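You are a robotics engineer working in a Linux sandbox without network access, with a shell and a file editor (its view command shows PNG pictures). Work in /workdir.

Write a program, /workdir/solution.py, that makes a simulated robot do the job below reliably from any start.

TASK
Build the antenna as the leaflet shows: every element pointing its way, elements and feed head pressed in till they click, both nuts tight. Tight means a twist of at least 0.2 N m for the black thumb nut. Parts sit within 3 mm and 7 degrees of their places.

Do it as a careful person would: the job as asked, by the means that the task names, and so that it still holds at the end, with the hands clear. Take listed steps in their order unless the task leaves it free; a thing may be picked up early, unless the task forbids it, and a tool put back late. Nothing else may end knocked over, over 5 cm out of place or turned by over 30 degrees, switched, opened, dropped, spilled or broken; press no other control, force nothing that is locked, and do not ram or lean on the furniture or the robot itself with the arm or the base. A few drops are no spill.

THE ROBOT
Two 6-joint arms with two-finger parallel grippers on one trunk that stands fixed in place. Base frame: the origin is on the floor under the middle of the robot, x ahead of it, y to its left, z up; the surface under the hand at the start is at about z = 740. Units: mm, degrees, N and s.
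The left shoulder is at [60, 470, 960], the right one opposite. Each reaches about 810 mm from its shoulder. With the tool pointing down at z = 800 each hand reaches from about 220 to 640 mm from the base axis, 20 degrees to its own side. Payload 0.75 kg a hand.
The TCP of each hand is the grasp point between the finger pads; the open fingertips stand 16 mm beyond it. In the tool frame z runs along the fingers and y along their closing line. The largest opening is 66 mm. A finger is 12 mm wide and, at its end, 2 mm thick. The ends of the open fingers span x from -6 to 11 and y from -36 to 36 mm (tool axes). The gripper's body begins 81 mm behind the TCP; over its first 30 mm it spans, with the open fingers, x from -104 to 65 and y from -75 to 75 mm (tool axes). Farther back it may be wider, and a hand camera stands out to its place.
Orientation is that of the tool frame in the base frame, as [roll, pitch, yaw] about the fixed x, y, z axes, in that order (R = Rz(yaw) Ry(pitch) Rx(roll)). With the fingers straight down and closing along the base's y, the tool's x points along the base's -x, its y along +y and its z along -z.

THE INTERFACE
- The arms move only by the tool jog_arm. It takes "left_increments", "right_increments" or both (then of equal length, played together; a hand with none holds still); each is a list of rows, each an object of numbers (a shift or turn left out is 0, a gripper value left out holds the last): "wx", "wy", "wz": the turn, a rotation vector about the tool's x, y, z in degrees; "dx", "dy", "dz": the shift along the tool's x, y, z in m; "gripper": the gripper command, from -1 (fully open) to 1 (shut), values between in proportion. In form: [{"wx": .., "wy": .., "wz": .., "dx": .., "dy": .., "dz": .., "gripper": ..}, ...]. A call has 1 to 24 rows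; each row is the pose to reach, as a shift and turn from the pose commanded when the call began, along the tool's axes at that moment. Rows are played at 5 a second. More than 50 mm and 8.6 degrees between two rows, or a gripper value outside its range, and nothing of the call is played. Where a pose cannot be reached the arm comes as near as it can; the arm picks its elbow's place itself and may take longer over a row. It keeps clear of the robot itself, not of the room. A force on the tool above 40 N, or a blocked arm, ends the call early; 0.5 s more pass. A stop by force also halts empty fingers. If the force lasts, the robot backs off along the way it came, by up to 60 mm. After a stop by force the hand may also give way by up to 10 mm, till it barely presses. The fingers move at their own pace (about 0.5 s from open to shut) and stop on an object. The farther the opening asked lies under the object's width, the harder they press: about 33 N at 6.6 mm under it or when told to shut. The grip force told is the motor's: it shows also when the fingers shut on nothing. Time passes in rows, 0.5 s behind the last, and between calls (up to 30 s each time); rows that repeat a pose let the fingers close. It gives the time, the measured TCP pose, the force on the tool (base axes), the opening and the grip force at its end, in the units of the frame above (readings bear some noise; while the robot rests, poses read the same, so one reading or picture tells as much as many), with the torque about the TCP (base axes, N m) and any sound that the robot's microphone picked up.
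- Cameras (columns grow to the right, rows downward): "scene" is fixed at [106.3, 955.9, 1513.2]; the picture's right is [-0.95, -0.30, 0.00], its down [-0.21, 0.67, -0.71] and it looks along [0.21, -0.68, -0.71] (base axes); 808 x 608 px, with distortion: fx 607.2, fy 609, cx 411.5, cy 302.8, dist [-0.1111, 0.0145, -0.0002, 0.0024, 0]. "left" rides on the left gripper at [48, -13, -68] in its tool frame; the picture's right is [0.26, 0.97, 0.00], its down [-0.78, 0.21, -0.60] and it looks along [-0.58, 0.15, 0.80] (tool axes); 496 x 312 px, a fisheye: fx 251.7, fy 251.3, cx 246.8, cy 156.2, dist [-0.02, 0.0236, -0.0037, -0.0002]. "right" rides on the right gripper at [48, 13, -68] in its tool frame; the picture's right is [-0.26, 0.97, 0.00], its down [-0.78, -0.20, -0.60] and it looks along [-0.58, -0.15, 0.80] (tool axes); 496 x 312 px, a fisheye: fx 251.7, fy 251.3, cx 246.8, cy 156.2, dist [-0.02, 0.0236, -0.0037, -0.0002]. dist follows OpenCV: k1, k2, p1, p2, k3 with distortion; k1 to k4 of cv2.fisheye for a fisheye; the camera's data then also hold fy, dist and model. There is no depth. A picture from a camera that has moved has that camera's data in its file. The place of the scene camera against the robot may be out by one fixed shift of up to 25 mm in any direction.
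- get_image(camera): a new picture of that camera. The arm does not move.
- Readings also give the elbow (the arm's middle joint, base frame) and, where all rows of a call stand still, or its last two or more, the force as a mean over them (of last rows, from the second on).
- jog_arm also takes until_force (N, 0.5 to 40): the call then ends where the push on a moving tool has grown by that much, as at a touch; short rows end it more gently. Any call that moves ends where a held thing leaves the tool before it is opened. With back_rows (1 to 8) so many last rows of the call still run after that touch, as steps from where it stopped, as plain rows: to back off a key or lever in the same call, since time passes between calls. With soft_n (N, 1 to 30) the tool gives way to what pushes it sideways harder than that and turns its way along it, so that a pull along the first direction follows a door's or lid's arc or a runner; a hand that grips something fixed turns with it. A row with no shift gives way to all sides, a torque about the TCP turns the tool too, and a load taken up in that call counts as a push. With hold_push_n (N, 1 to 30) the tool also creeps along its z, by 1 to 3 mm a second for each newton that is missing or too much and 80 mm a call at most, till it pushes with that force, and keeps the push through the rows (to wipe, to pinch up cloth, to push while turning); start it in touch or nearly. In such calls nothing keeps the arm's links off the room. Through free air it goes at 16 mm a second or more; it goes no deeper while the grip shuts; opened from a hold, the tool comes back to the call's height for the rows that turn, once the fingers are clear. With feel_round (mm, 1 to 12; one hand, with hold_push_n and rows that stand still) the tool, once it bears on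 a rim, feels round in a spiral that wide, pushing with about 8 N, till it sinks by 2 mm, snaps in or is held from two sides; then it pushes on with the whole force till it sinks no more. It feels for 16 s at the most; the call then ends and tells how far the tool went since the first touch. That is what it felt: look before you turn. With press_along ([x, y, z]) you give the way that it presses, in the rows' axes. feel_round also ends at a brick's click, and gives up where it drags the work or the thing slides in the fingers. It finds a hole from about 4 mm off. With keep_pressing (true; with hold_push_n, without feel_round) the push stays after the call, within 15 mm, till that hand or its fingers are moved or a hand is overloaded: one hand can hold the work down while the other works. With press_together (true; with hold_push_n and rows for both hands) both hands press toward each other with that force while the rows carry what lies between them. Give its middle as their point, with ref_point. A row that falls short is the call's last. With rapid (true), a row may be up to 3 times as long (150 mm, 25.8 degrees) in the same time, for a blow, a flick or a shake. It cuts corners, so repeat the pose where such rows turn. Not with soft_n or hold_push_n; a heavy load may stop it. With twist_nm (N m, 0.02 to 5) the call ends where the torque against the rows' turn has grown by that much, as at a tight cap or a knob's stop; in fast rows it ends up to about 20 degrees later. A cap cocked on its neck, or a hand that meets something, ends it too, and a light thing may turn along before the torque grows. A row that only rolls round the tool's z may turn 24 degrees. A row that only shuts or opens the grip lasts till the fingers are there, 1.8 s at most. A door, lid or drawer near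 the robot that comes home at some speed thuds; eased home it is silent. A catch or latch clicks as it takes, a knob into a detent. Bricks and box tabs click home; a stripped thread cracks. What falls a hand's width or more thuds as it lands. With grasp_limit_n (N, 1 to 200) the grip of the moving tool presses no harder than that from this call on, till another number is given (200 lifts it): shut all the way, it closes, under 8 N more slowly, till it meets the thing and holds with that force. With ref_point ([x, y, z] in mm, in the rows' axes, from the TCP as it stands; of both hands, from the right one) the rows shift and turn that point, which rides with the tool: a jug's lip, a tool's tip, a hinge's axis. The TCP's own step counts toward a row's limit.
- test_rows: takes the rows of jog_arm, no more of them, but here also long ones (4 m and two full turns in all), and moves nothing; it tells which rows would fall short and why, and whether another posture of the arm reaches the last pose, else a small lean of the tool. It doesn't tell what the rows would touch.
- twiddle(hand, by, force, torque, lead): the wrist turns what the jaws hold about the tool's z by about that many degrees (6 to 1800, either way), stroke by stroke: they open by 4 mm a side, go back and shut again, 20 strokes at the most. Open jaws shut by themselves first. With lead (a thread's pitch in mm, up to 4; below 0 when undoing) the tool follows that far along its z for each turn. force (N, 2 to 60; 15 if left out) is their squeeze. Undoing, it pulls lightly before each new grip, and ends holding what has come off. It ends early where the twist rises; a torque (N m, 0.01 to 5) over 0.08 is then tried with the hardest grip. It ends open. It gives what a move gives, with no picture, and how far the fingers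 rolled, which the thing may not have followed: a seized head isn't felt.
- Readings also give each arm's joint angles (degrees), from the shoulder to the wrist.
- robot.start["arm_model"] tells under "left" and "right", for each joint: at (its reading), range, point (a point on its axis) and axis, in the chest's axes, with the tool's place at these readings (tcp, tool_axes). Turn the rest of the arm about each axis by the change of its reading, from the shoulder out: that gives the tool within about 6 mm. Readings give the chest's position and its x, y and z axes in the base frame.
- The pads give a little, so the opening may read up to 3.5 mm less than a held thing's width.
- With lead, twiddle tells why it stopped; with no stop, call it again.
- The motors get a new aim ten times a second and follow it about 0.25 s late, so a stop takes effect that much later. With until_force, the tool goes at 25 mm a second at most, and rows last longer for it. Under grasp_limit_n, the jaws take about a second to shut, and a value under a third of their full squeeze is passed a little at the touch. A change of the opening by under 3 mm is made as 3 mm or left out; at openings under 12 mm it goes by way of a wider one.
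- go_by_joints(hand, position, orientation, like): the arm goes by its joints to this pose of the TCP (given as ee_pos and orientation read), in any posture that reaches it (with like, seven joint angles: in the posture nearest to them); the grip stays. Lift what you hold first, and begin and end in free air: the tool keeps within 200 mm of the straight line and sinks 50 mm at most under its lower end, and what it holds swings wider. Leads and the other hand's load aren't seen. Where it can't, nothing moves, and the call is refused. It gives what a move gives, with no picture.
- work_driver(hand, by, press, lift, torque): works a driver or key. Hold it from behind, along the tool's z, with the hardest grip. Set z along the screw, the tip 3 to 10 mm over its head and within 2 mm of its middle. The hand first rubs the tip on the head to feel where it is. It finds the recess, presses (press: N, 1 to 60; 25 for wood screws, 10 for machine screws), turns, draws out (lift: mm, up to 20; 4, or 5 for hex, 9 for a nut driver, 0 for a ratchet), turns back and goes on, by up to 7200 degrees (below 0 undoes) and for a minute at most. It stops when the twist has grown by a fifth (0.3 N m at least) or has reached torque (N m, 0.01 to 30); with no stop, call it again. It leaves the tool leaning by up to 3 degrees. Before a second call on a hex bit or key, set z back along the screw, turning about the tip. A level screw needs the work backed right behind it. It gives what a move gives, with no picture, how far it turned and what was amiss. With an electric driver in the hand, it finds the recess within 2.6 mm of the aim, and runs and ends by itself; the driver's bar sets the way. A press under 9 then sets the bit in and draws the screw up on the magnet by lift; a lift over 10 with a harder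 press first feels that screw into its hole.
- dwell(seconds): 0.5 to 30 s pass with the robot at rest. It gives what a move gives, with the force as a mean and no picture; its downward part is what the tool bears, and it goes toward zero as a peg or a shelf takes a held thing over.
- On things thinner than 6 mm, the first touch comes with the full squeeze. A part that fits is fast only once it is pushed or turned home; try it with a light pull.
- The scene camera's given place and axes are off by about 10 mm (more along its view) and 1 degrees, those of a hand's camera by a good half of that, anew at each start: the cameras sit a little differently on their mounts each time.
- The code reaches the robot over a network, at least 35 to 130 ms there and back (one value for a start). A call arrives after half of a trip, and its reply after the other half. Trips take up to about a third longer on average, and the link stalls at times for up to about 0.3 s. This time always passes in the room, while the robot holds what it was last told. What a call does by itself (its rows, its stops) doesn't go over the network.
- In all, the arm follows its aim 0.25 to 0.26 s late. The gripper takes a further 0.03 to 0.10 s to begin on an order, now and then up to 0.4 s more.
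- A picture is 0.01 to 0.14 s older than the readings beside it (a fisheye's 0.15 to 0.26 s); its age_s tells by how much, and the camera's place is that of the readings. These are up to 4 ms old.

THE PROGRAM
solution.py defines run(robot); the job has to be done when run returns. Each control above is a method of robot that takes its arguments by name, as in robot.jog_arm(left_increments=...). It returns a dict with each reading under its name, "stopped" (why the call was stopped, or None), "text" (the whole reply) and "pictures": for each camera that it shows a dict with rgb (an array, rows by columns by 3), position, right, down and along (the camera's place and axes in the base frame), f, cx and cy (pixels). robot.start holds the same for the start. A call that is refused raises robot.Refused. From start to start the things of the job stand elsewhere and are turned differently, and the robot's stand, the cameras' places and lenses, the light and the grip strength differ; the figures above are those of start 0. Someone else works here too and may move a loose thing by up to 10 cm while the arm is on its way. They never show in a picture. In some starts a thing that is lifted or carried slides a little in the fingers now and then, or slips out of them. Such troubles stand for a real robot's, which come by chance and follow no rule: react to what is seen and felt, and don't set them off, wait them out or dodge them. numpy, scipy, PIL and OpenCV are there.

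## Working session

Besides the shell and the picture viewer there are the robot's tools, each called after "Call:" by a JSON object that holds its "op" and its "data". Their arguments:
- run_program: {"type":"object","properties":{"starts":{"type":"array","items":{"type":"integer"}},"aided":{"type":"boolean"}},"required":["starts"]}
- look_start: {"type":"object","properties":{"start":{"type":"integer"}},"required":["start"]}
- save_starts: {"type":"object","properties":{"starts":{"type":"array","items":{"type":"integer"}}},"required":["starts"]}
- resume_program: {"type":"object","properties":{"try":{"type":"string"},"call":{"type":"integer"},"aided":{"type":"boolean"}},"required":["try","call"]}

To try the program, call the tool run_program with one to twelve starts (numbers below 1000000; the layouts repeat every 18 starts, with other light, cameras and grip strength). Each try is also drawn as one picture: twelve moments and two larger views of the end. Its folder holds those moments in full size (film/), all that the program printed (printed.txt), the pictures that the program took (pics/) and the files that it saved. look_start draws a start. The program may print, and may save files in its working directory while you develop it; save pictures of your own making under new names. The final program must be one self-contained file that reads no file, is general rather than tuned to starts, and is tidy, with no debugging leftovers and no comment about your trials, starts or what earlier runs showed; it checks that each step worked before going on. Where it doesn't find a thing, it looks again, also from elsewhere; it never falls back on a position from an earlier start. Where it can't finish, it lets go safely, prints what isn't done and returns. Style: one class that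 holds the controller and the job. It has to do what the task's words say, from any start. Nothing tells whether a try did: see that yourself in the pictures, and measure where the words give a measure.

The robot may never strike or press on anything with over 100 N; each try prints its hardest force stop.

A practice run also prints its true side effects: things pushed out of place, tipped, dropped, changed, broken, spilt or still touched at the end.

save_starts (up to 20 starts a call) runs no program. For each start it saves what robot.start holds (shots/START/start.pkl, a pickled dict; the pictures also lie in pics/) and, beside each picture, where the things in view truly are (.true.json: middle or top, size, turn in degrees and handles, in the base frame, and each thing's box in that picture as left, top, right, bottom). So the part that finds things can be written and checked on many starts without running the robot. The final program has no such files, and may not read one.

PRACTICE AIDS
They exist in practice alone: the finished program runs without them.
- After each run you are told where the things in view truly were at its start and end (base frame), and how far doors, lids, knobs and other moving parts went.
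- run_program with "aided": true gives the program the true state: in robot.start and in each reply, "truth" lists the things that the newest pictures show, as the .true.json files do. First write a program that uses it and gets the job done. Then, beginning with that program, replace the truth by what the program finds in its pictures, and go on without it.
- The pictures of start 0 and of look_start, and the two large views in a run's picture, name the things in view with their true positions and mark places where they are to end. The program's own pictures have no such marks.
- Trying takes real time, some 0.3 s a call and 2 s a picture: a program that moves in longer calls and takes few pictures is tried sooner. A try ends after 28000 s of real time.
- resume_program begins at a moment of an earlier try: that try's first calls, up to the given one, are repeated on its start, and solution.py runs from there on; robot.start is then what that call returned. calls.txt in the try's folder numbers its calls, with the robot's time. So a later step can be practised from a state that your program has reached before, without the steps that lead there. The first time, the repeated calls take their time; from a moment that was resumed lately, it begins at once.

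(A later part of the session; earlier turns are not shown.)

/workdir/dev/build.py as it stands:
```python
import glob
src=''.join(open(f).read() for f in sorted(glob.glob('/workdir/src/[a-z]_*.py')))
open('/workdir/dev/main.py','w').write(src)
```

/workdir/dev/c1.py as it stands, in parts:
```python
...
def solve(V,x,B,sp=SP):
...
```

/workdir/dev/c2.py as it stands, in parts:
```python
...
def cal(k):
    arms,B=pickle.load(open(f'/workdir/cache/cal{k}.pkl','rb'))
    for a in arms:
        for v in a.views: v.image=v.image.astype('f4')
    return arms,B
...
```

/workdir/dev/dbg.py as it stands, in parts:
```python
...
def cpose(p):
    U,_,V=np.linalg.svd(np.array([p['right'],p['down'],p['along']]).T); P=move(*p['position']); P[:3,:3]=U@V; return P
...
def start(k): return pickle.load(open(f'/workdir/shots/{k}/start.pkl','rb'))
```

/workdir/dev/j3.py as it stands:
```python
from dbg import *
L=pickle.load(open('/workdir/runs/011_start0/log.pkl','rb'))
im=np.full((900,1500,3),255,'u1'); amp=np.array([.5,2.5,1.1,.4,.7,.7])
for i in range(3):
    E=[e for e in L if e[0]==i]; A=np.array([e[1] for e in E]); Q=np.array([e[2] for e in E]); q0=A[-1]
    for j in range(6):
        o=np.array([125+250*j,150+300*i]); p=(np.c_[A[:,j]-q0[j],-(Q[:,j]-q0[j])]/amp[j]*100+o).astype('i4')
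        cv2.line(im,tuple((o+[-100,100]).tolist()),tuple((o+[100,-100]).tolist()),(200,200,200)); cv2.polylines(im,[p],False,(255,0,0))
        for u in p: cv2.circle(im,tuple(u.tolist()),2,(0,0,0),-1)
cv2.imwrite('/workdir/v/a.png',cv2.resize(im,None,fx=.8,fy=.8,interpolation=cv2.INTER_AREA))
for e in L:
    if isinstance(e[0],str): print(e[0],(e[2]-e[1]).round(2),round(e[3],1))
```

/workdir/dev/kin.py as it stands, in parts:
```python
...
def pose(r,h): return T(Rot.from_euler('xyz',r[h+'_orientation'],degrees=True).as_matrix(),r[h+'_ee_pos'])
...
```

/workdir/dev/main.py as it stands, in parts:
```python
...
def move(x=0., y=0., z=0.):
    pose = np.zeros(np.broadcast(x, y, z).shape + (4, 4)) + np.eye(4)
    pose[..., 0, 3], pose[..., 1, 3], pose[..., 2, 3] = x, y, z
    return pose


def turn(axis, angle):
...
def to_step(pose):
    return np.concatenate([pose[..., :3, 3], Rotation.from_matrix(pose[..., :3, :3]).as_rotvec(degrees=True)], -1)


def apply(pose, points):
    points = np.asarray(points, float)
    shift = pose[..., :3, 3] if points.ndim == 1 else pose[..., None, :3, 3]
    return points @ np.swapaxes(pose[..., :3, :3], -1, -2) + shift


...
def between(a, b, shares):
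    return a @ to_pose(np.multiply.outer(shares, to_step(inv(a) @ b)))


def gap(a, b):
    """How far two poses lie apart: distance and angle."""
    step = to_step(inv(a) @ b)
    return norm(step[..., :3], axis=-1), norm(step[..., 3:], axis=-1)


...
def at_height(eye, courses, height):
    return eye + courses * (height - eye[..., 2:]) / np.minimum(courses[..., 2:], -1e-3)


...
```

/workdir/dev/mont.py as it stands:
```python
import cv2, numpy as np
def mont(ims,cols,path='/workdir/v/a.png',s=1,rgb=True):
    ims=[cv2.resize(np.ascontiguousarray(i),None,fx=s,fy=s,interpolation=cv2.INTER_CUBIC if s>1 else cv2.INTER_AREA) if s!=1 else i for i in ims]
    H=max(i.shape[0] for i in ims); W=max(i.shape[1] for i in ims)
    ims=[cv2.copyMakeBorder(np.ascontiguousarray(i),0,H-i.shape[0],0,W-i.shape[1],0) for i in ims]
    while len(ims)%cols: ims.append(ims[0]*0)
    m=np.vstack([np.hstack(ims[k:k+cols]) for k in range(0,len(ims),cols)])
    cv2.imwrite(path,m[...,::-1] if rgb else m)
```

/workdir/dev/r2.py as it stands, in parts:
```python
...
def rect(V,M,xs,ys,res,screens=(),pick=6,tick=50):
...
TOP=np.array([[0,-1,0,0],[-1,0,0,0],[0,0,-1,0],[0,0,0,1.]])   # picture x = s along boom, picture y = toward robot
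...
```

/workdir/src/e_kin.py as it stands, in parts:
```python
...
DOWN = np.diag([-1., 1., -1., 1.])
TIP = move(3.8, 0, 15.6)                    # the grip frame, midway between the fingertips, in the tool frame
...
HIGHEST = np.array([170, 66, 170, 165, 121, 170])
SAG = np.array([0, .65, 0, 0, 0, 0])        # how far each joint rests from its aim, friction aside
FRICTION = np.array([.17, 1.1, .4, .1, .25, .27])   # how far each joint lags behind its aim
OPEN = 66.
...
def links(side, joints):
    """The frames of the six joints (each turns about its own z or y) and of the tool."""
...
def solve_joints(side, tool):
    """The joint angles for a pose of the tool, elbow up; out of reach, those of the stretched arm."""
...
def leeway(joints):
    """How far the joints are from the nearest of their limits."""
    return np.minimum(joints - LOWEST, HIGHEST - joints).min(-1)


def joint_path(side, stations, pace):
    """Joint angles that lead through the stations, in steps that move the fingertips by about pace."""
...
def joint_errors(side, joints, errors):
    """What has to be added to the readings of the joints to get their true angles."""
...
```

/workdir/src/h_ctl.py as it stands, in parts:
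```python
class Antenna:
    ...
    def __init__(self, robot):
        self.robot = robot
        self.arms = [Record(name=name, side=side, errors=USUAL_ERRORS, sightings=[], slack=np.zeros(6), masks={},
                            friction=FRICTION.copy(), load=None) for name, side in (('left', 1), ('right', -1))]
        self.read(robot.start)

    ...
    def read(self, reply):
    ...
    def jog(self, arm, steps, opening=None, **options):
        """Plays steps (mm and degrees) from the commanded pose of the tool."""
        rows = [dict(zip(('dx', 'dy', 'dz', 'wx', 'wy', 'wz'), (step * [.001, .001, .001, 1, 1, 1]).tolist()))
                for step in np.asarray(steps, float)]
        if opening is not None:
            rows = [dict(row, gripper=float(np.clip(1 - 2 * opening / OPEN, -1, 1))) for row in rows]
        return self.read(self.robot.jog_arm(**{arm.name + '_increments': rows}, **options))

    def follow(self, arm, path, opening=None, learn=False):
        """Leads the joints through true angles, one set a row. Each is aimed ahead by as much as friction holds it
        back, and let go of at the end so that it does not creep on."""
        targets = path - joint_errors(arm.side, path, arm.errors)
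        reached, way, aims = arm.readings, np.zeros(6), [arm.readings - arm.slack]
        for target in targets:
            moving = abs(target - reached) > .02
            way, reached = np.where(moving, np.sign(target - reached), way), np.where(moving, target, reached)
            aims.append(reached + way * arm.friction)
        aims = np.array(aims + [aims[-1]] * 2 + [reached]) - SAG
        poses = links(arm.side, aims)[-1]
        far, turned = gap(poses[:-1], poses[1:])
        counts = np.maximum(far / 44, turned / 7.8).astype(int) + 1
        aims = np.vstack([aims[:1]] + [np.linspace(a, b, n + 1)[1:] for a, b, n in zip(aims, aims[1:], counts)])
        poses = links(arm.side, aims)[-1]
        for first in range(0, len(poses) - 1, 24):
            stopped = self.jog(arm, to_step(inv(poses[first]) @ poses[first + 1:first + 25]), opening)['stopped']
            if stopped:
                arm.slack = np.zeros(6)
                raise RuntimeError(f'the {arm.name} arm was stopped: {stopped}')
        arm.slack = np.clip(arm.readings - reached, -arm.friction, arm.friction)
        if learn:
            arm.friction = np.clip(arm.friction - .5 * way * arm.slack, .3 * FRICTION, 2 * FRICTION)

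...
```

```bash
cd /workdir/dev; python3 j3.py
```

```text
sweep [-0.09  0.02 -0.48 -0.23  0.47 -0.04] 6.6
ramp [-0.21 -0.41  0.03 -0.3  -0.36 -0.09] 34.9
hold [-0.23 -0.34  0.06 -0.24 -0.32 -0.11] 35.7
hold [-0.22 -0.37  0.14 -0.24 -0.37 -0.11] 36.5
hold [-0.12 -0.28  0.2  -0.26 -0.43 -0.  ] 37.4
hold [-0.1  -0.23  0.17 -0.29 -0.36  0.04] 38.2
ramp [ 0.23  2.39  0.13 -0.07  0.4   0.08] 39.7
hold [ 0.16  2.39  0.01 -0.13  0.39  0.02] 40.6
hold [ 0.2   2.38 -0.06 -0.22  0.43  0.08] 41.4
hold [ 0.2   2.3  -0.06 -0.18  0.41  0.07] 42.2
hold [ 0.18  2.26 -0.07 -0.14  0.37  0.04] 43.1
dither [ 0.05  1.21  0.22 -0.3  -0.06  0.13] 46.9
dither2 [ 0.07  0.97  0.25 -0.37 -0.4   0.07] 51.5
dither [ 0.01  0.36  0.17 -0.31 -0.14  0.08] 55.4
dither2 [ 0.11  0.81  0.18 -0.36  0.06  0.01] 60.0
sweep [ 0.17  0.31  0.04 -0.47  0.65  0.52] 62.4
ramp [-0.34 -0.2  -0.06 -0.2  -0.36 -0.71] 91.0
hold [-0.31 -0.19  0.   -0.2  -0.29 -0.69] 91.8
hold [-0.31 -0.22  0.11 -0.19 -0.37 -0.7 ] 92.6
hold [-0.28 -0.14  0.02 -0.2  -0.23 -0.66] 93.5
hold [-0.28 -0.16  0.13 -0.19 -0.31 -0.68] 94.3
ramp [ 0.1   2.09  1.09 -0.21  0.09 -0.1 ] 95.8
hold [ 0.05  2.03  1.12 -0.11 -0.08 -0.18] 96.6
hold [ 0.07  2.    1.07 -0.18 -0.09 -0.12] 97.4
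hold [ 0.03  2.02  0.99 -0.08 -0.06 -0.27] 98.3
hold [ 0.06  1.98  0.97 -0.16 -0.08 -0.2 ] 99.1
dither [-0.09  0.96  0.17 -0.25  0.11 -0.27] 102.9
dither2 [-0.1   1.41  0.03 -0.34  0.25 -0.14] 107.6
dither [-0.09  0.65  0.12 -0.25  0.35 -0.28] 111.4
dither2 [-0.11  1.35 -0.11 -0.06  0.16 -0.38] 116.0
sweep [ 0.07  1.53  0.44 -0.47 -0.32  0.5 ] 122.5
ramp [ 0.01 -0.33  0.19 -0.74 -0.54  0.24] 150.8
hold [ 0.1  -0.28  0.31 -0.75 -0.57  0.36] 151.6
hold [ 0.1  -0.31  0.36 -0.75 -0.59  0.36] 152.4
hold [ 0.07 -0.28  0.36 -0.7  -0.55  0.3 ] 153.3
hold [ 0.1  -0.21  0.34 -0.78 -0.54  0.39] 154.1
ramp [ 0.35  1.44  1.12 -0.48  0.03  0.6 ] 155.6
hold [ 0.27  1.36  1.06 -0.51 -0.05  0.44] 156.4
hold [ 0.26  1.38  1.   -0.5  -0.01  0.53] 157.2
hold [ 0.29  1.36  0.97 -0.56 -0.05  0.58] 158.1
hold [ 0.32  1.36  0.92 -0.62 -0.09  0.63] 158.9
dither [ 0.24  0.35  0.62 -0.75 -0.26  0.46] 162.7
dither2 [ 0.17  0.38  0.68 -0.79 -0.28  0.74] 167.4
dither [ 0.39  0.3   0.54 -0.67 -0.41  0.57] 171.2
dither2 [ 0.23  0.34  0.69 -0.64 -0.23  0.53] 175.8
```

View /workdir/v/a.png

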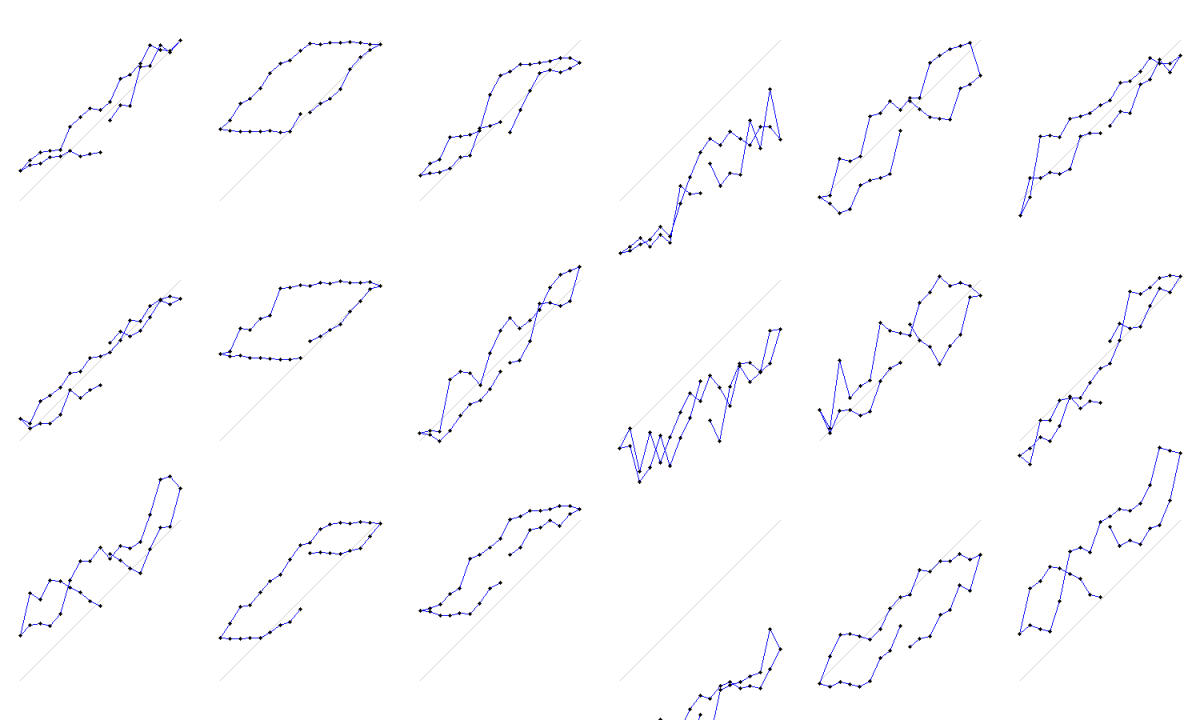

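```bash
cd /workdir; export OMP_NUM_THREADS=1 OPENBLAS_NUM_THREADS=1
python3 - <<'E'
p='/workdir/src/h_ctl.py'; s=open(p).read()
i=s.index("    def follow(")
s=s[:i]+'''    def follow(self, arm, path, opening=None, extra=0.):
        """Leads the joints through true angles, one set a row, aiming each ahead by as much as friction holds it back."""
        before = reached = arm.readings
        lead, aims = arm.lead, [arm.readings + arm.lead]
        for target in path - joint_errors(arm.side, path, arm.errors):
            moving = abs(target - reached) > .02
            lead, reached = np.where(moving, np.sign(target - reached) * FRICTION, lead), np.where(moving, target, reached)
            aims.append(reached + lead * (1 + extra))
        poses = links(arm.side, aims - SAG)[-1]
        far, turned = gap(poses[:-1], poses[1:])
        counts = np.maximum(far / 44, turned / 7.8).astype(int) + 1
        aims = np.vstack([aims[0], *[np.linspace(a, b, n + 1)[1:] for a, b, n in zip(aims, aims[1:], counts)], aims[-1]])
        poses = links(arm.side, aims - SAG)[-1]
        for first in range(0, len(poses) - 1, 24):
            stopped = self.jog(arm, to_step(inv(poses[first]) @ poses[first + 1:first + 25]), opening)['stopped']
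            if stopped:
                arm.lead = np.zeros(6)
                raise RuntimeError(f'the {arm.name} arm was stopped: {stopped}')
        arm.lead = lead

    def line(self, arm, goal, opening=None, pace=12.):
        """Moves the fingertips straight to a pose, easing in."""
        far, turned = gap(arm.pose, goal)
        shares = np.linspace(0, 1, int(max(far / pace, turned / 4) + 2.5))[1:]
        path = solve_joints(arm.side, between(arm.pose, goal, np.sin(shares * np.pi / 2)) @ inv(TIP))
        if leeway(path).min() < -4:
            raise RuntimeError(f'the {arm.name} arm cannot reach that far')
        self.follow(arm, path, opening)

    def settle(self, arm, goal, tolerances, point=(0, 0, 0)):
        """Nudges the joints until a point that rides with the hand is where it is when the hand is at the goal.
        tolerances: along and about the room's axes. Joints that need not turn back for it do most of the work."""
        stuck = np.zeros(6)
        for _ in range(14):
            poses = links(arm.side, arm.joints + np.r_[np.zeros((1, 6)), np.eye(6) / 10])[-1] @ TIP
            errors = np.c_[apply(poses, point) - apply(goal, point), to_step(poses @ inv(goal))[:, 3:]] / tolerances
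            if abs(errors[0]).max() < 1:
                return True
            slopes, effort = (errors[1:] - errors[0]).T * 10, np.full(6, .5)
            for _ in range(2):
                change = -np.linalg.solve(slopes.T @ slopes + np.diag(effort), slopes.T @ errors[0])
                effort = np.where(change * arm.lead < 0, 40 * FRICTION, .5)
            change = np.where(abs(change) * norm(slopes, axis=0) > .25, .85 * change, 0)
            before = arm.joints
            self.follow(arm, (arm.joints + change)[None], extra=.35 * (stuck * change > 0))
            stuck = np.where((arm.joints - before) * change < .25 * change ** 2, change, 0)
        return False

    def sweep(self, arm, stations, opening=None, pace=32.):
        """Moves by the joints through stations of true angles."""
        path = joint_path(arm.side, [arm.joints, *stations], pace)
        self.follow(arm, np.vstack([path[1:-1], path[-1] + (path[-2] - path[-1]) * np.array([[.45], [.15], [0]])]), opening)
'''
s=s.replace("        before = reached = arm.readings\n        lead, aims = arm.lead, [arm.readings + arm.lead]","        reached, lead, aims = arm.readings, arm.lead, [arm.readings + arm.lead]")
s=s.replace("slack=np.zeros(6), masks={},\n                            friction=FRICTION.copy(), load=None)","lead=np.zeros(6), masks={},\n                            load=None)")
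open(p,'w').write(s)
p='/workdir/src/e_kin.py'; s=open(p).read()
s=s.replace("[0, .65, 0, 0, 0, 0]","[0, .75, .3, 0, 0, 0]").replace("[.17, 1.1, .4, .1, .25, .27]","[.13, .9, .22, .08, .2, .12]")
open(p,'w').write(s)
E
python3 dev/build.py
cat > dev/t1.py <<'E'
import sys; sys.path.insert(0,'/workdir/dev')
from dbg import *
def tool(x,y,z,yaw,pitch,roll=0): return move(x,y,z)@turn('z',yaw)@turn('y',-pitch)@turn('x',roll)@DOWN
class D(Antenna):
    def follow(s,a,*x,**k):
        super().follow(a,*x,**k); s.e.append((a.pose[:3,3]-s.N[:3,3]).round(1).tolist())
def run(robot):
    c=D(robot); L,R=c.arms; c.e=[]; c.N=np.eye(4); f=open('notes.txt','a')
    c.sweep(R,[solve_joints(-1,tool(270,-430,1000,0,0))])
    for P in [tool(450,300,960,0,0),tool(480,100,960,0,20),tool(280,600,930,90,0),tool(330,0,950,0,0,-45),tool(560,500,940,170,-10),tool(250,200,930,-40,0),tool(450,200,960,180,0),tool(500,400,960,0,10)]:
        c.e=[]; c.N=P; c.sweep(L,[solve_joints(1,P@inv(TIP))]); out=['sweep',c.e[0]]
        for N in (move(z=-30)@P,move(1,-1,-50)@P):
            c.e=[]; c.N=N; c.line(L,N); c.settle(L,N,[.5,.5,1,.7,.7,.7]); out+=['line',c.e[0],len(c.e),'max',abs(np.array(c.e[1:] or [0])).max(),c.e[-1]]
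        a=L.pose; c.read(robot.dwell(seconds=3)); out+=['creep %.1f'%gap(a,L.pose)[0]]
        print(*out,file=f,flush=True)
        c.line(L,P)
E
```

```text
(no output)
```

Call:
{"op": "run_program", "data": {"starts": [5]}}

```text
start 5: the program ran to its end; ended at 171 s after 95 calls; force stops 0; side effects: none; picture: runs/012_start5/film.png
truly, at the start (base frame, mm): upper boom middle [230.0, 169.0, 758.0], turned -84.0 degrees; red antenna element middle [601.0, 573.0, 747.0], turned 120.0 degrees; red antenna element middle [570.0, -71.0, 747.0], turned 21.0 degrees; orange antenna element middle [570.0, 448.0, 747.0], turned -4.0 degrees; orange antenna element middle [367.0, -75.0, 761.0], turned 90.0 degrees; yellow antenna element middle [559.0, 366.0, 747.0], turned -160.0 degrees; yellow antenna element middle [452.0, -1.0, 747.0], turned 160.0 degrees; green antenna element middle [325.0, 499.0, 747.0], turned -84.0 degrees; green antenna element middle [497.0, -275.0, 747.0], turned -71.0 degrees; blue antenna element middle [366.0, 184.0, 747.0], turned 17.0 degrees; blue antenna element middle [393.0, -296.0, 747.0], turned -122.0 degrees; purple antenna element middle [320.0, 373.0, 748.0], turned -4.0 degrees; purple antenna element middle [644.0, -202.0, 748.0], turned -13.0 degrees; brass spacer middle [377.0, 536.0, 750.0], turned 89.0 degrees; white spacer middle [291.0, 247.0, 750.0], turned -79.0 degrees; black thumb nut middle [202.0, -134.0, 748.0], turned -94.0 degrees
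truly, at the end (base frame, mm): upper boom middle [230.0, 169.0, 758.0], turned -84.0 degrees; red antenna element middle [601.0, 573.0, 747.0], turned 120.0 degrees; red antenna element middle [570.0, -71.0, 747.0], turned 21.0 degrees; orange antenna element middle [570.0, 448.0, 747.0], turned -4.0 degrees; orange antenna element middle [367.0, -75.0, 761.0], turned 90.0 degrees; yellow antenna element middle [559.0, 366.0, 747.0], turned -160.0 degrees; yellow antenna element middle [452.0, -1.0, 747.0], turned 160.0 degrees; green antenna element middle [325.0, 499.0, 747.0], turned -84.0 degrees; green antenna element middle [497.0, -275.0, 747.0], turned -71.0 degrees; blue antenna element middle [366.0, 184.0, 747.0], turned 17.0 degrees; blue antenna element middle [393.0, -296.0, 747.0], turned -122.0 degrees; purple antenna element middle [320.0, 373.0, 748.0], turned -4.0 degrees; purple antenna element middle [644.0, -202.0, 748.0], turned -13.0 degrees; brass spacer middle [377.0, 536.0, 750.0], turned 89.0 degrees; white spacer middle [291.0, 247.0, 750.0], turned -79.0 degrees; black thumb nut middle [202.0, -134.0, 748.0], turned -94.0 degrees
```

```bash
cd /workdir/runs; cat 012*/notes.txt
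```

```text
sweep [1.1, -1.4, -4.2] line [0.3, 0.3, 3.8] 2 max 0.5 [0.1, 0.1, -0.5] line [-0.2, -0.4, 0.9] 1 max 0 [-0.2, -0.4, 0.9] creep 1.2
sweep [1.3, -0.2, 2.4] line [0.6, -0.4, 2.2] 2 max 0.4 [0.4, -0.1, -0.4] line [-0.7, -0.2, 1.6] 6 max 2.1 [0.3, 0.0, 0.1] creep 1.1
sweep [4.4, -0.3, -0.2] line [-0.7, -0.3, -1.1] 7 max 2.0 [0.4, 0.5, -0.3] line [0.3, -0.6, 0.5] 3 max 0.5 [-0.2, 0.1, -0.5] creep 1.2
sweep [2.3, 2.6, -6.7] line [1.0, -2.5, 3.6] 2 max 0.5 [-0.5, -0.4, -0.3] line [-0.2, 0.3, 0.8] 1 max 0 [-0.2, 0.3, 0.8] creep 1.6
sweep [0.9, -3.3, 0.3] line [2.8, 0.3, 3.5] 6 max 2.0 [0.4, -0.3, 0.5] line [0.6, -0.3, 0.2] 4 max 2.2 [0.1, 0.5, -0.6] creep 2.3
sweep [5.3, -2.1, 3.7] line [-0.4, 0.9, 0.4] 5 max 1.7 [-0.2, -0.1, -0.2] line [1.4, -2.0, 2.6] 11 max 1.6 [0.3, -0.4, 0.3] creep 1.7
sweep [-0.0, -1.0, -1.7] line [2.9, -1.5, 2.6] 2 max 0.7 [0.1, -0.1, 0.7] line [0.4, -0.1, -0.8] 1 max 0 [0.4, -0.1, -0.8] creep 1.1
sweep [1.4, -0.8, 3.7] line [0.1, -0.1, 2.7] 9 max 2.3 [0.2, 0.1, 0.0] line [1.0, -0.3, 2.0] 2 max 0.3 [0.3, -0.2, -0.2] creep 1.4
```

```bash
cd /workdir/dev; export OMP_NUM_THREADS=1; python3 - <<'E'
from r2 import *
s=start(0); p=s['pictures']['scene']; C=cpose(p)
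K=np.array([[p['f'],0,p['cx']],[0,p['fy'],p['cy']],[0,0,1]])
for n,u in dict(pole=(733,245),wall1=(290,112),wall2=(10,300),platcorner=(463,445),plat2=(435,520),flange_l=(468,425),flange_far=(545,488),box=(705,490)).items():
    d=np.r_[cv2.undistortPoints(np.array([[u]],float),K,np.array(p['dist']))[0,0],1]@C[:3,:3].T; print(n,at_height(C[:3,3],d,740.).round())
out=[]
arms,B=cal(0); V=arms[0].views+arms[1].views
for z in(700,720,740,760): out.append(rect(V,B@move(z=z-BOOM_TOP)@TOP,(-300,500),(240,480),2,tick=100,pick=0)*1.6)
mont([np.clip(o,0,255).astype('u1') for o in out],2,s=1.5)
E
```

```text
pole [-241. -142.  740.]
wall1 [ 869. -376.  740.]
wall2 [1076.  441.  740.]
platcorner [179. 475. 740.]
plat2 [186. 600. 740.]
flange_l [180. 439. 740.]
flange_far [ 52. 509. 740.]
box [-169.  449.  740.]
```

View /workdir/v/a.png

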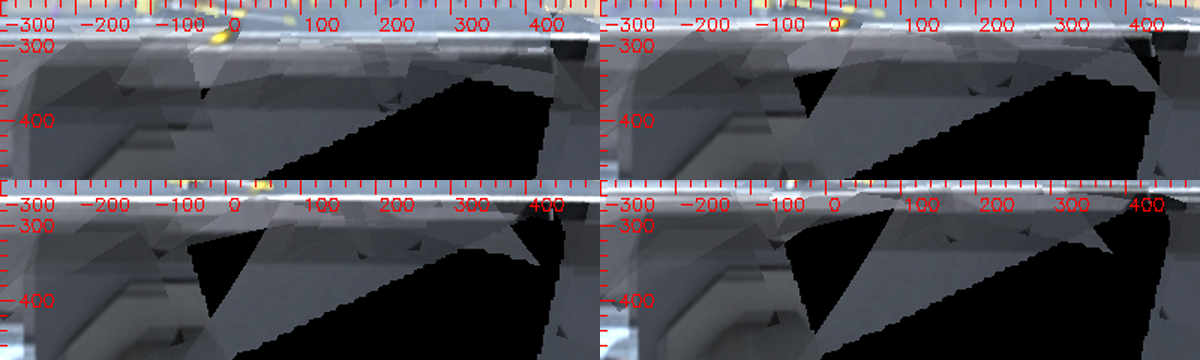

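```bash
cd /workdir; ls src dev cache runs; cat src/a_geo.py src/b_shape.py src/c_models.py
```

```text
cache:
cal0.pkl
cal1.pkl
cal10.pkl
cal11.pkl
cal12.pkl
cal13.pkl
cal14.pkl
cal15.pkl
cal16.pkl
cal17.pkl
cal2.pkl
cal3.pkl
cal4.pkl
cal5.pkl
cal6.pkl
cal7.pkl
cal8.pkl
cal9.pkl
found0.pkl
found1.pkl
found10.pkl
found11.pkl
found12.pkl
found13.pkl
found14.pkl
found15.pkl
found16.pkl
found17.pkl
found2.pkl
found3.pkl
found4.pkl
found5.pkl
found6.pkl
found7.pkl
found8.pkl
found9.pkl

dev:
__pycache__
build.py
c1.py
c2.py
collect.py
dbg.py
e1.pkl
e1.py
e2.py
e3.py
f1.py
f2.py
f3.py
g1.py
j1.py
j2.py
j3.py
kin.py
main.py
mont.py
r1.py
r2.py
rig.py
s1.py
s2.py
s3.py
t1.py
vis0.py

runs:
002_start0
003_start0
003_start1
004_start0
004_start7
005_start0
005_start1
005_start4
005_start9
006_start0
006_start1
006_start9
007_start0
007_start1
007_start2
007_start3
007_start4
007_start5
007_start6
007_start7
007_start8
008_start10
008_start11
008_start12
008_start13
008_start14
008_start15
008_start16
008_start17
008_start9
009_start0
009_start5
010_start0
011_start0
012_start5

src:
a_geo.py
b_shape.py
c_models.py
d_see.py
e_kin.py
f_find.py
h_ctl.py
"""Builds the two-boom antenna with two arms, guided by the hand cameras."""
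import itertools
from types import SimpleNamespace as Record

import cv2
import numpy as np
from numpy.linalg import inv, norm
from scipy.optimize import least_squares
from scipy.spatial import ConvexHull
from scipy.spatial.transform import Rotation

cv2.setNumThreads(1)


# ---------------------------------------------------------------- poses (4 x 4 or stacks of them, mm and degrees)

def move(x=0., y=0., z=0.):
    pose = np.zeros(np.broadcast(x, y, z).shape + (4, 4)) + np.eye(4)
    pose[..., 0, 3], pose[..., 1, 3], pose[..., 2, 3] = x, y, z
    return pose


def turn(axis, angle):
    i, j = {'x': (1, 2), 'y': (2, 0), 'z': (0, 1)}[axis]
    pose = np.zeros(np.shape(angle) + (4, 4)) + np.eye(4)
    pose[..., i, i] = pose[..., j, j] = np.cos(np.radians(angle))
    pose[..., j, i] = np.sin(np.radians(angle))
    pose[..., i, j] = -pose[..., j, i]
    return pose


def to_pose(step):
    step = np.array(step, float)
    pose = move(*step.T[:3])
    pose[..., :3, :3] = Rotation.from_rotvec(step[..., 3:], degrees=True).as_matrix()
    return pose


def to_step(pose):
    return np.concatenate([pose[..., :3, 3], Rotation.from_matrix(pose[..., :3, :3]).as_rotvec(degrees=True)], -1)


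def apply(pose, points):
    points = np.asarray(points, float)
    shift = pose[..., :3, 3] if points.ndim == 1 else pose[..., None, :3, 3]
    return points @ np.swapaxes(pose[..., :3, :3], -1, -2) + shift


def placed(pose, point):
    """The orientation of pose at another point."""
    pose = pose.copy()
    pose[..., :3, 3] = point
    return pose


def frame(point, z, toward_x):
    """The pose at point with the given z axis, and with x as near to toward_x as may be."""
    z = unit(np.asarray(z, float))
    y = unit(np.cross(z, toward_x))
    pose = move(*point)
    pose[:3, :3] = np.c_[np.cross(y, z), y, z]
    return pose


def between(a, b, shares):
    return a @ to_pose(np.multiply.outer(shares, to_step(inv(a) @ b)))


def gap(a, b):
    """How far two poses lie apart: distance and angle."""
    step = to_step(inv(a) @ b)
    return norm(step[..., :3], axis=-1), norm(step[..., 3:], axis=-1)


def unit(vectors):
    return vectors / (norm(vectors, axis=-1, keepdims=True) + 1e-12)


def angle_between(a, b):
    return np.degrees(np.arccos(np.clip((unit(np.asarray(a, float)) * unit(np.asarray(b, float))).sum(-1), -1, 1)))


def wrap(angle):
    return (angle + 180) % 360 - 180


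# ---------------------------------------------------------------- shapes: convex solids and marks painted on them

COLOURS = ('red', 'orange', 'yellow', 'green', 'blue', 'purple')
HUES = dict(red=0, orange=27, brass=42, wood=38, yellow=53, green=135, blue=217, purple=268)


def contrast(paint):
    """The direction in RGB in which a paint stands out from its surroundings; zero for plain metal."""
    if paint in HUES:
        rgb = np.clip(abs((HUES[paint] / 60 + np.array([0, 4, 2])) % 6 - 3) - 1, 0, 1)
        return unit(rgb - rgb.mean())
    return np.full(3, {'white': 1, 'black': -1, 'metal': 0}[paint] / 3 ** .5)


def box(x, y, z):
    return np.array(list(itertools.product(x, y, z)), float)


def ring(radius, z, corners=16):
    angles = (np.arange(corners) + .5) * 2 * np.pi / corners
    return np.c_[radius * np.cos(angles), radius * np.sin(angles), np.full(corners, z)]


def barrel(radius, z, corners=16):
    return np.vstack([ring(radius, height, corners) for height in z])


def square(half, z):
    return ring(half * 2 ** .5, z, 4)


def outline(corners, paint):
    """The marks that bound a flat, painted polygon."""
    return [(a, b, (a + b) / 2 - corners.mean(0), paint) for a, b in zip(corners, np.roll(corners, -1, 0))]


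def make_shape(solids, marks=(), spacing=4.):
    """solids: (corners, paint); marks: (start, end, direction away from the paint, paint)."""
    planes, edges, cloud, corners = [], [], [], []
    for index, (points, paint) in enumerate(solids):
        hull = ConvexHull(points)
        faces, face_of = np.unique(hull.equations.round(4) + 0., axis=0, return_inverse=True)
        face_of = face_of.ravel()
        planes.append(faces)
        corners.append(points[hull.vertices])
        for i, triangle in enumerate(hull.simplices):
            for k, j in enumerate(hull.neighbors[i]):
                if face_of[i] < face_of[j]:
                    a, b = points[np.delete(triangle, k)]
                    first, second = faces[face_of[i], :3], faces[face_of[j], :3]
                    edges.append(np.r_[a, b, first, second, first + second, contrast(paint), first @ second < .7, index])
            a, b, c = min((np.roll(points[triangle], k, 0) for k in range(3)), key=lambda t: norm(t[1] - t[2]))
            for share in np.linspace(0, 1, 2 + int(max(norm(b - a), norm(c - a)) / spacing)):
                cloud.append(a + share * np.linspace(b - a, c - a, 2 + int(share * norm(b - c) / spacing)))
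    for a, b, away, paint in marks:
        edges.append(np.r_[a, b, np.zeros(6), away, contrast(paint), 0, -1])
    padded = np.tile([0, 0, 0, -1e3], (len(planes), max(map(len, planes), default=1), 1))
    for slot, faces in zip(padded, planes):
        slot[:len(faces)] = faces
    edges = np.array(edges)
    cloud = np.vstack(cloud or [edges[:, :3]])
    cloud = cloud[np.unique((cloud / (.8 * spacing)).round(), axis=0, return_index=True)[1]]
    corners = np.vstack(corners or [cloud])
    middle = (corners.min(0) + corners.max(0)) / 2
    return Record(planes=padded, edges=edges, cloud=cloud, corners=corners, middle=middle,
                  radius=norm(corners - middle, axis=1).max())


def distance(shape, points):
    """A lower bound of the distance of points (in the shape's frame) from the shape."""
    return (shape.planes[..., :3] @ points.T + shape.planes[..., 3:]).max(1).min(0)


def entry(shape, eye, points, margin=0.):
    """After what share of their way the lines from eye to points (in the shape's frame) enter the shape; inf if never."""
    height = shape.planes[..., :3] @ eye[:, None] + shape.planes[..., 3:] - margin
    rate = shape.planes[..., :3] @ (points - eye).T
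    rate[abs(rate) < 1e-9] = 1e-9
    crossing = -height / rate
    enter = np.maximum(np.where(rate < 0, crossing, 0).max(1), 0)
    leave = np.minimum(np.where(rate > 0, crossing, 1).min(1), 1)
    return np.where(enter < leave, enter, np.inf).min(0, initial=np.inf)


# ---------------------------------------------------------------- the kit
# A boom's frame lies on its top face at the red end's stud, with y toward the red end.
# The frame of any other part lies in the middle of its body, with a peg pointing down and a rod along x.

TABLE, BOOM_TOP = 740., 810.
SOCKETS = (39., 96., 147., 193., 235., 275.)     # from the red end's stud
FAR_STUD, FEED_SOCKET, STUD_TOP = 312., 349., 57.
LENGTHS = (159, 134, 113, 96, 81, 69)
BOOM = box((-10, 10), (-364, 16), (-20, 0))
BANDS = np.array([(0, side * 9.5 - place, 0) for place in SOCKETS for side in (1, -1)])


def boom_marks(sockets):
    marks = []
    for place in sockets:
        marks += outline(square(4, .05) - [0, place, 0], 'black')
    for place, colour in zip(SOCKETS, COLOURS):
        for side, (offset, away) in itertools.product((1, -1), ((7, -1), (12, 1))):
            corners = np.array([(-10.05, 0, -18), (-10.05, 0, .05), (10.05, 0, .05), (10.05, 0, -18)])
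            corners[:, 1] = side * offset - place
            marks += [(a, b, (0, side * away, 0), colour) for a, b in zip(corners, corners[1:])]
    return marks


def lower_boom():
    studs = [(barrel(2.9, (0, STUD_TOP), 12) - [0, place, 0], 'metal') for place in (0, FAR_STUD)]
    return make_shape([(BOOM, 'metal')] + studs, boom_marks(SOCKETS))


def upper_boom():
    marks = boom_marks(SOCKETS + (FEED_SOCKET,))
    for place, height in itertools.product((0, FAR_STUD), (.05, -20.05)):
        marks += outline(ring(3.4, height, 8) - [0, place, 0], 'black')
    return make_shape([(BOOM, 'metal')], marks)


def stand():
    floor = TABLE - BOOM_TOP
    solids = [(box((-36, 36), (-304, -16), (floor, floor + 4.5)), 'black'),
              (barrel(8, (16, 36), 12)[:, [0, 2, 1]] - [0, 0, 10], 'metal')]
    solids += [(box((-10, 10), (-12 - place, 12 - place), (floor + 4.5, -20)), 'metal') for place in (68, 252)]
    solids += [(box((-10, 10), (-10 - place, 10 - place), (floor, floor + 4.5)), 'metal') for place in (6, 314)]
    return make_shape(solids)


def element(colour):
    end = LENGTHS[COLOURS.index(colour)] - 9
    return make_shape([(box((-8.8, 8.8), (-8.8, 8.8), (-8.3, 8.3)), colour), (box((-3.7, 3.7), (-3.7, 3.7), (-20.2, -8.3)), 'metal'),
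                       (barrel(3.5, (8.8, end - 12), 12)[:, ::-1], 'metal'),
                       (barrel(4.5, (end - 12, end), 12)[:, ::-1], colour)])


def feed_head():
    body = np.vstack([box(*np.roll([(-11, 11), (-9.3, 9.3), (-9.3, 9.3)], k, 0)) for k in range(3)])
    return make_shape([(body, 'white'), (box((-3.7, 3.7), (-3.7, 3.7), (-25, -11)), 'metal')],
                      outline(ring(3.5, 11.05, 6), 'brass'))


def collar(radius, height, paint):
    holes = [outline(ring(3.4, end * (height / 2 + .05), 8), 'black') for end in (1, -1)]
    return make_shape([(barrel(radius, (-height / 2, height / 2), 24), paint)], holes[0] + holes[1])


def slab(width, length, height, along=0.):
    return box((-width / 2, width / 2), (along - length / 2, along + length / 2), (-height, 0))


def fixtures():
    """The other things on the bench: shape (with its frame on its top face), height and number."""
    def holes(places):
        return [mark for x, y in places for mark in outline(square(4, .05) + [x, y, 0], 'black')]
    rack = make_shape([(slab(80, 150, 22), 'white')], holes(itertools.product((-20, 20), (-50, 0, 50))))
    holder = make_shape([(slab(40, 40, 18), 'white')], holes([(0, 0)]))
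    tray = make_shape([(slab(48, 120, 8), 'wood')])
    rest = make_shape([(slab(12, 188, 8), 'wood'), (slab(48, 12, 8, 100), 'wood'), (slab(48, 12, 8, -100), 'wood')])
    return dict(rack=(rack, 22, 2), holder=(holder, 18, 1), tray=(tray, 8, 2), rest=(rest, 8, 1))


def leaflet():
    """The leaning board, with its frame in the middle of its lower edge."""
    return make_shape([(apply(turn('y', 30), box((0, 3), (-210, 210), (0, 300))), 'white')], spacing=8)


# ---------------------------------------------------------------- the gripper, in the frame midway between its fingertips

def finger_solid(side, width):
    sections = {0: ((4.9, 0), (4.9, 1.9)), 52: ((23.8, 5.2), (15.2, 24.8)), 64: ((30, 6.4), (30, 24), (18, 26)),
                88: ((28, 8), (28, 24))}
    return np.array([(x * k, side * (width / 2 + y), -depth)
                     for depth, corners in sections.items() for x, y in corners for k in (-1, 1)])


def finger_outline(width):
    """The edges of the open fingers that the hand's own camera sees against the bench."""
    marks = []
    for side in (-1, 1):
        def corner(x, y, depth):
            return np.array([x, side * (width / 2 - .18 + y), -depth])
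        marks += [(corner(-4.2, 0, 0), corner(4.2, 0, 0), (0, -side, .3), 'black'),
                  (corner(-5.26, .1, 1), corner(-19.42, 4.04, 40), (0, -side, 0), 'black'),
                  (corner(5.19, 2.53, 1.5), corner(9.65, 12.46, 24), (1, 0, .5), 'black')]
    return make_shape([], marks)
```

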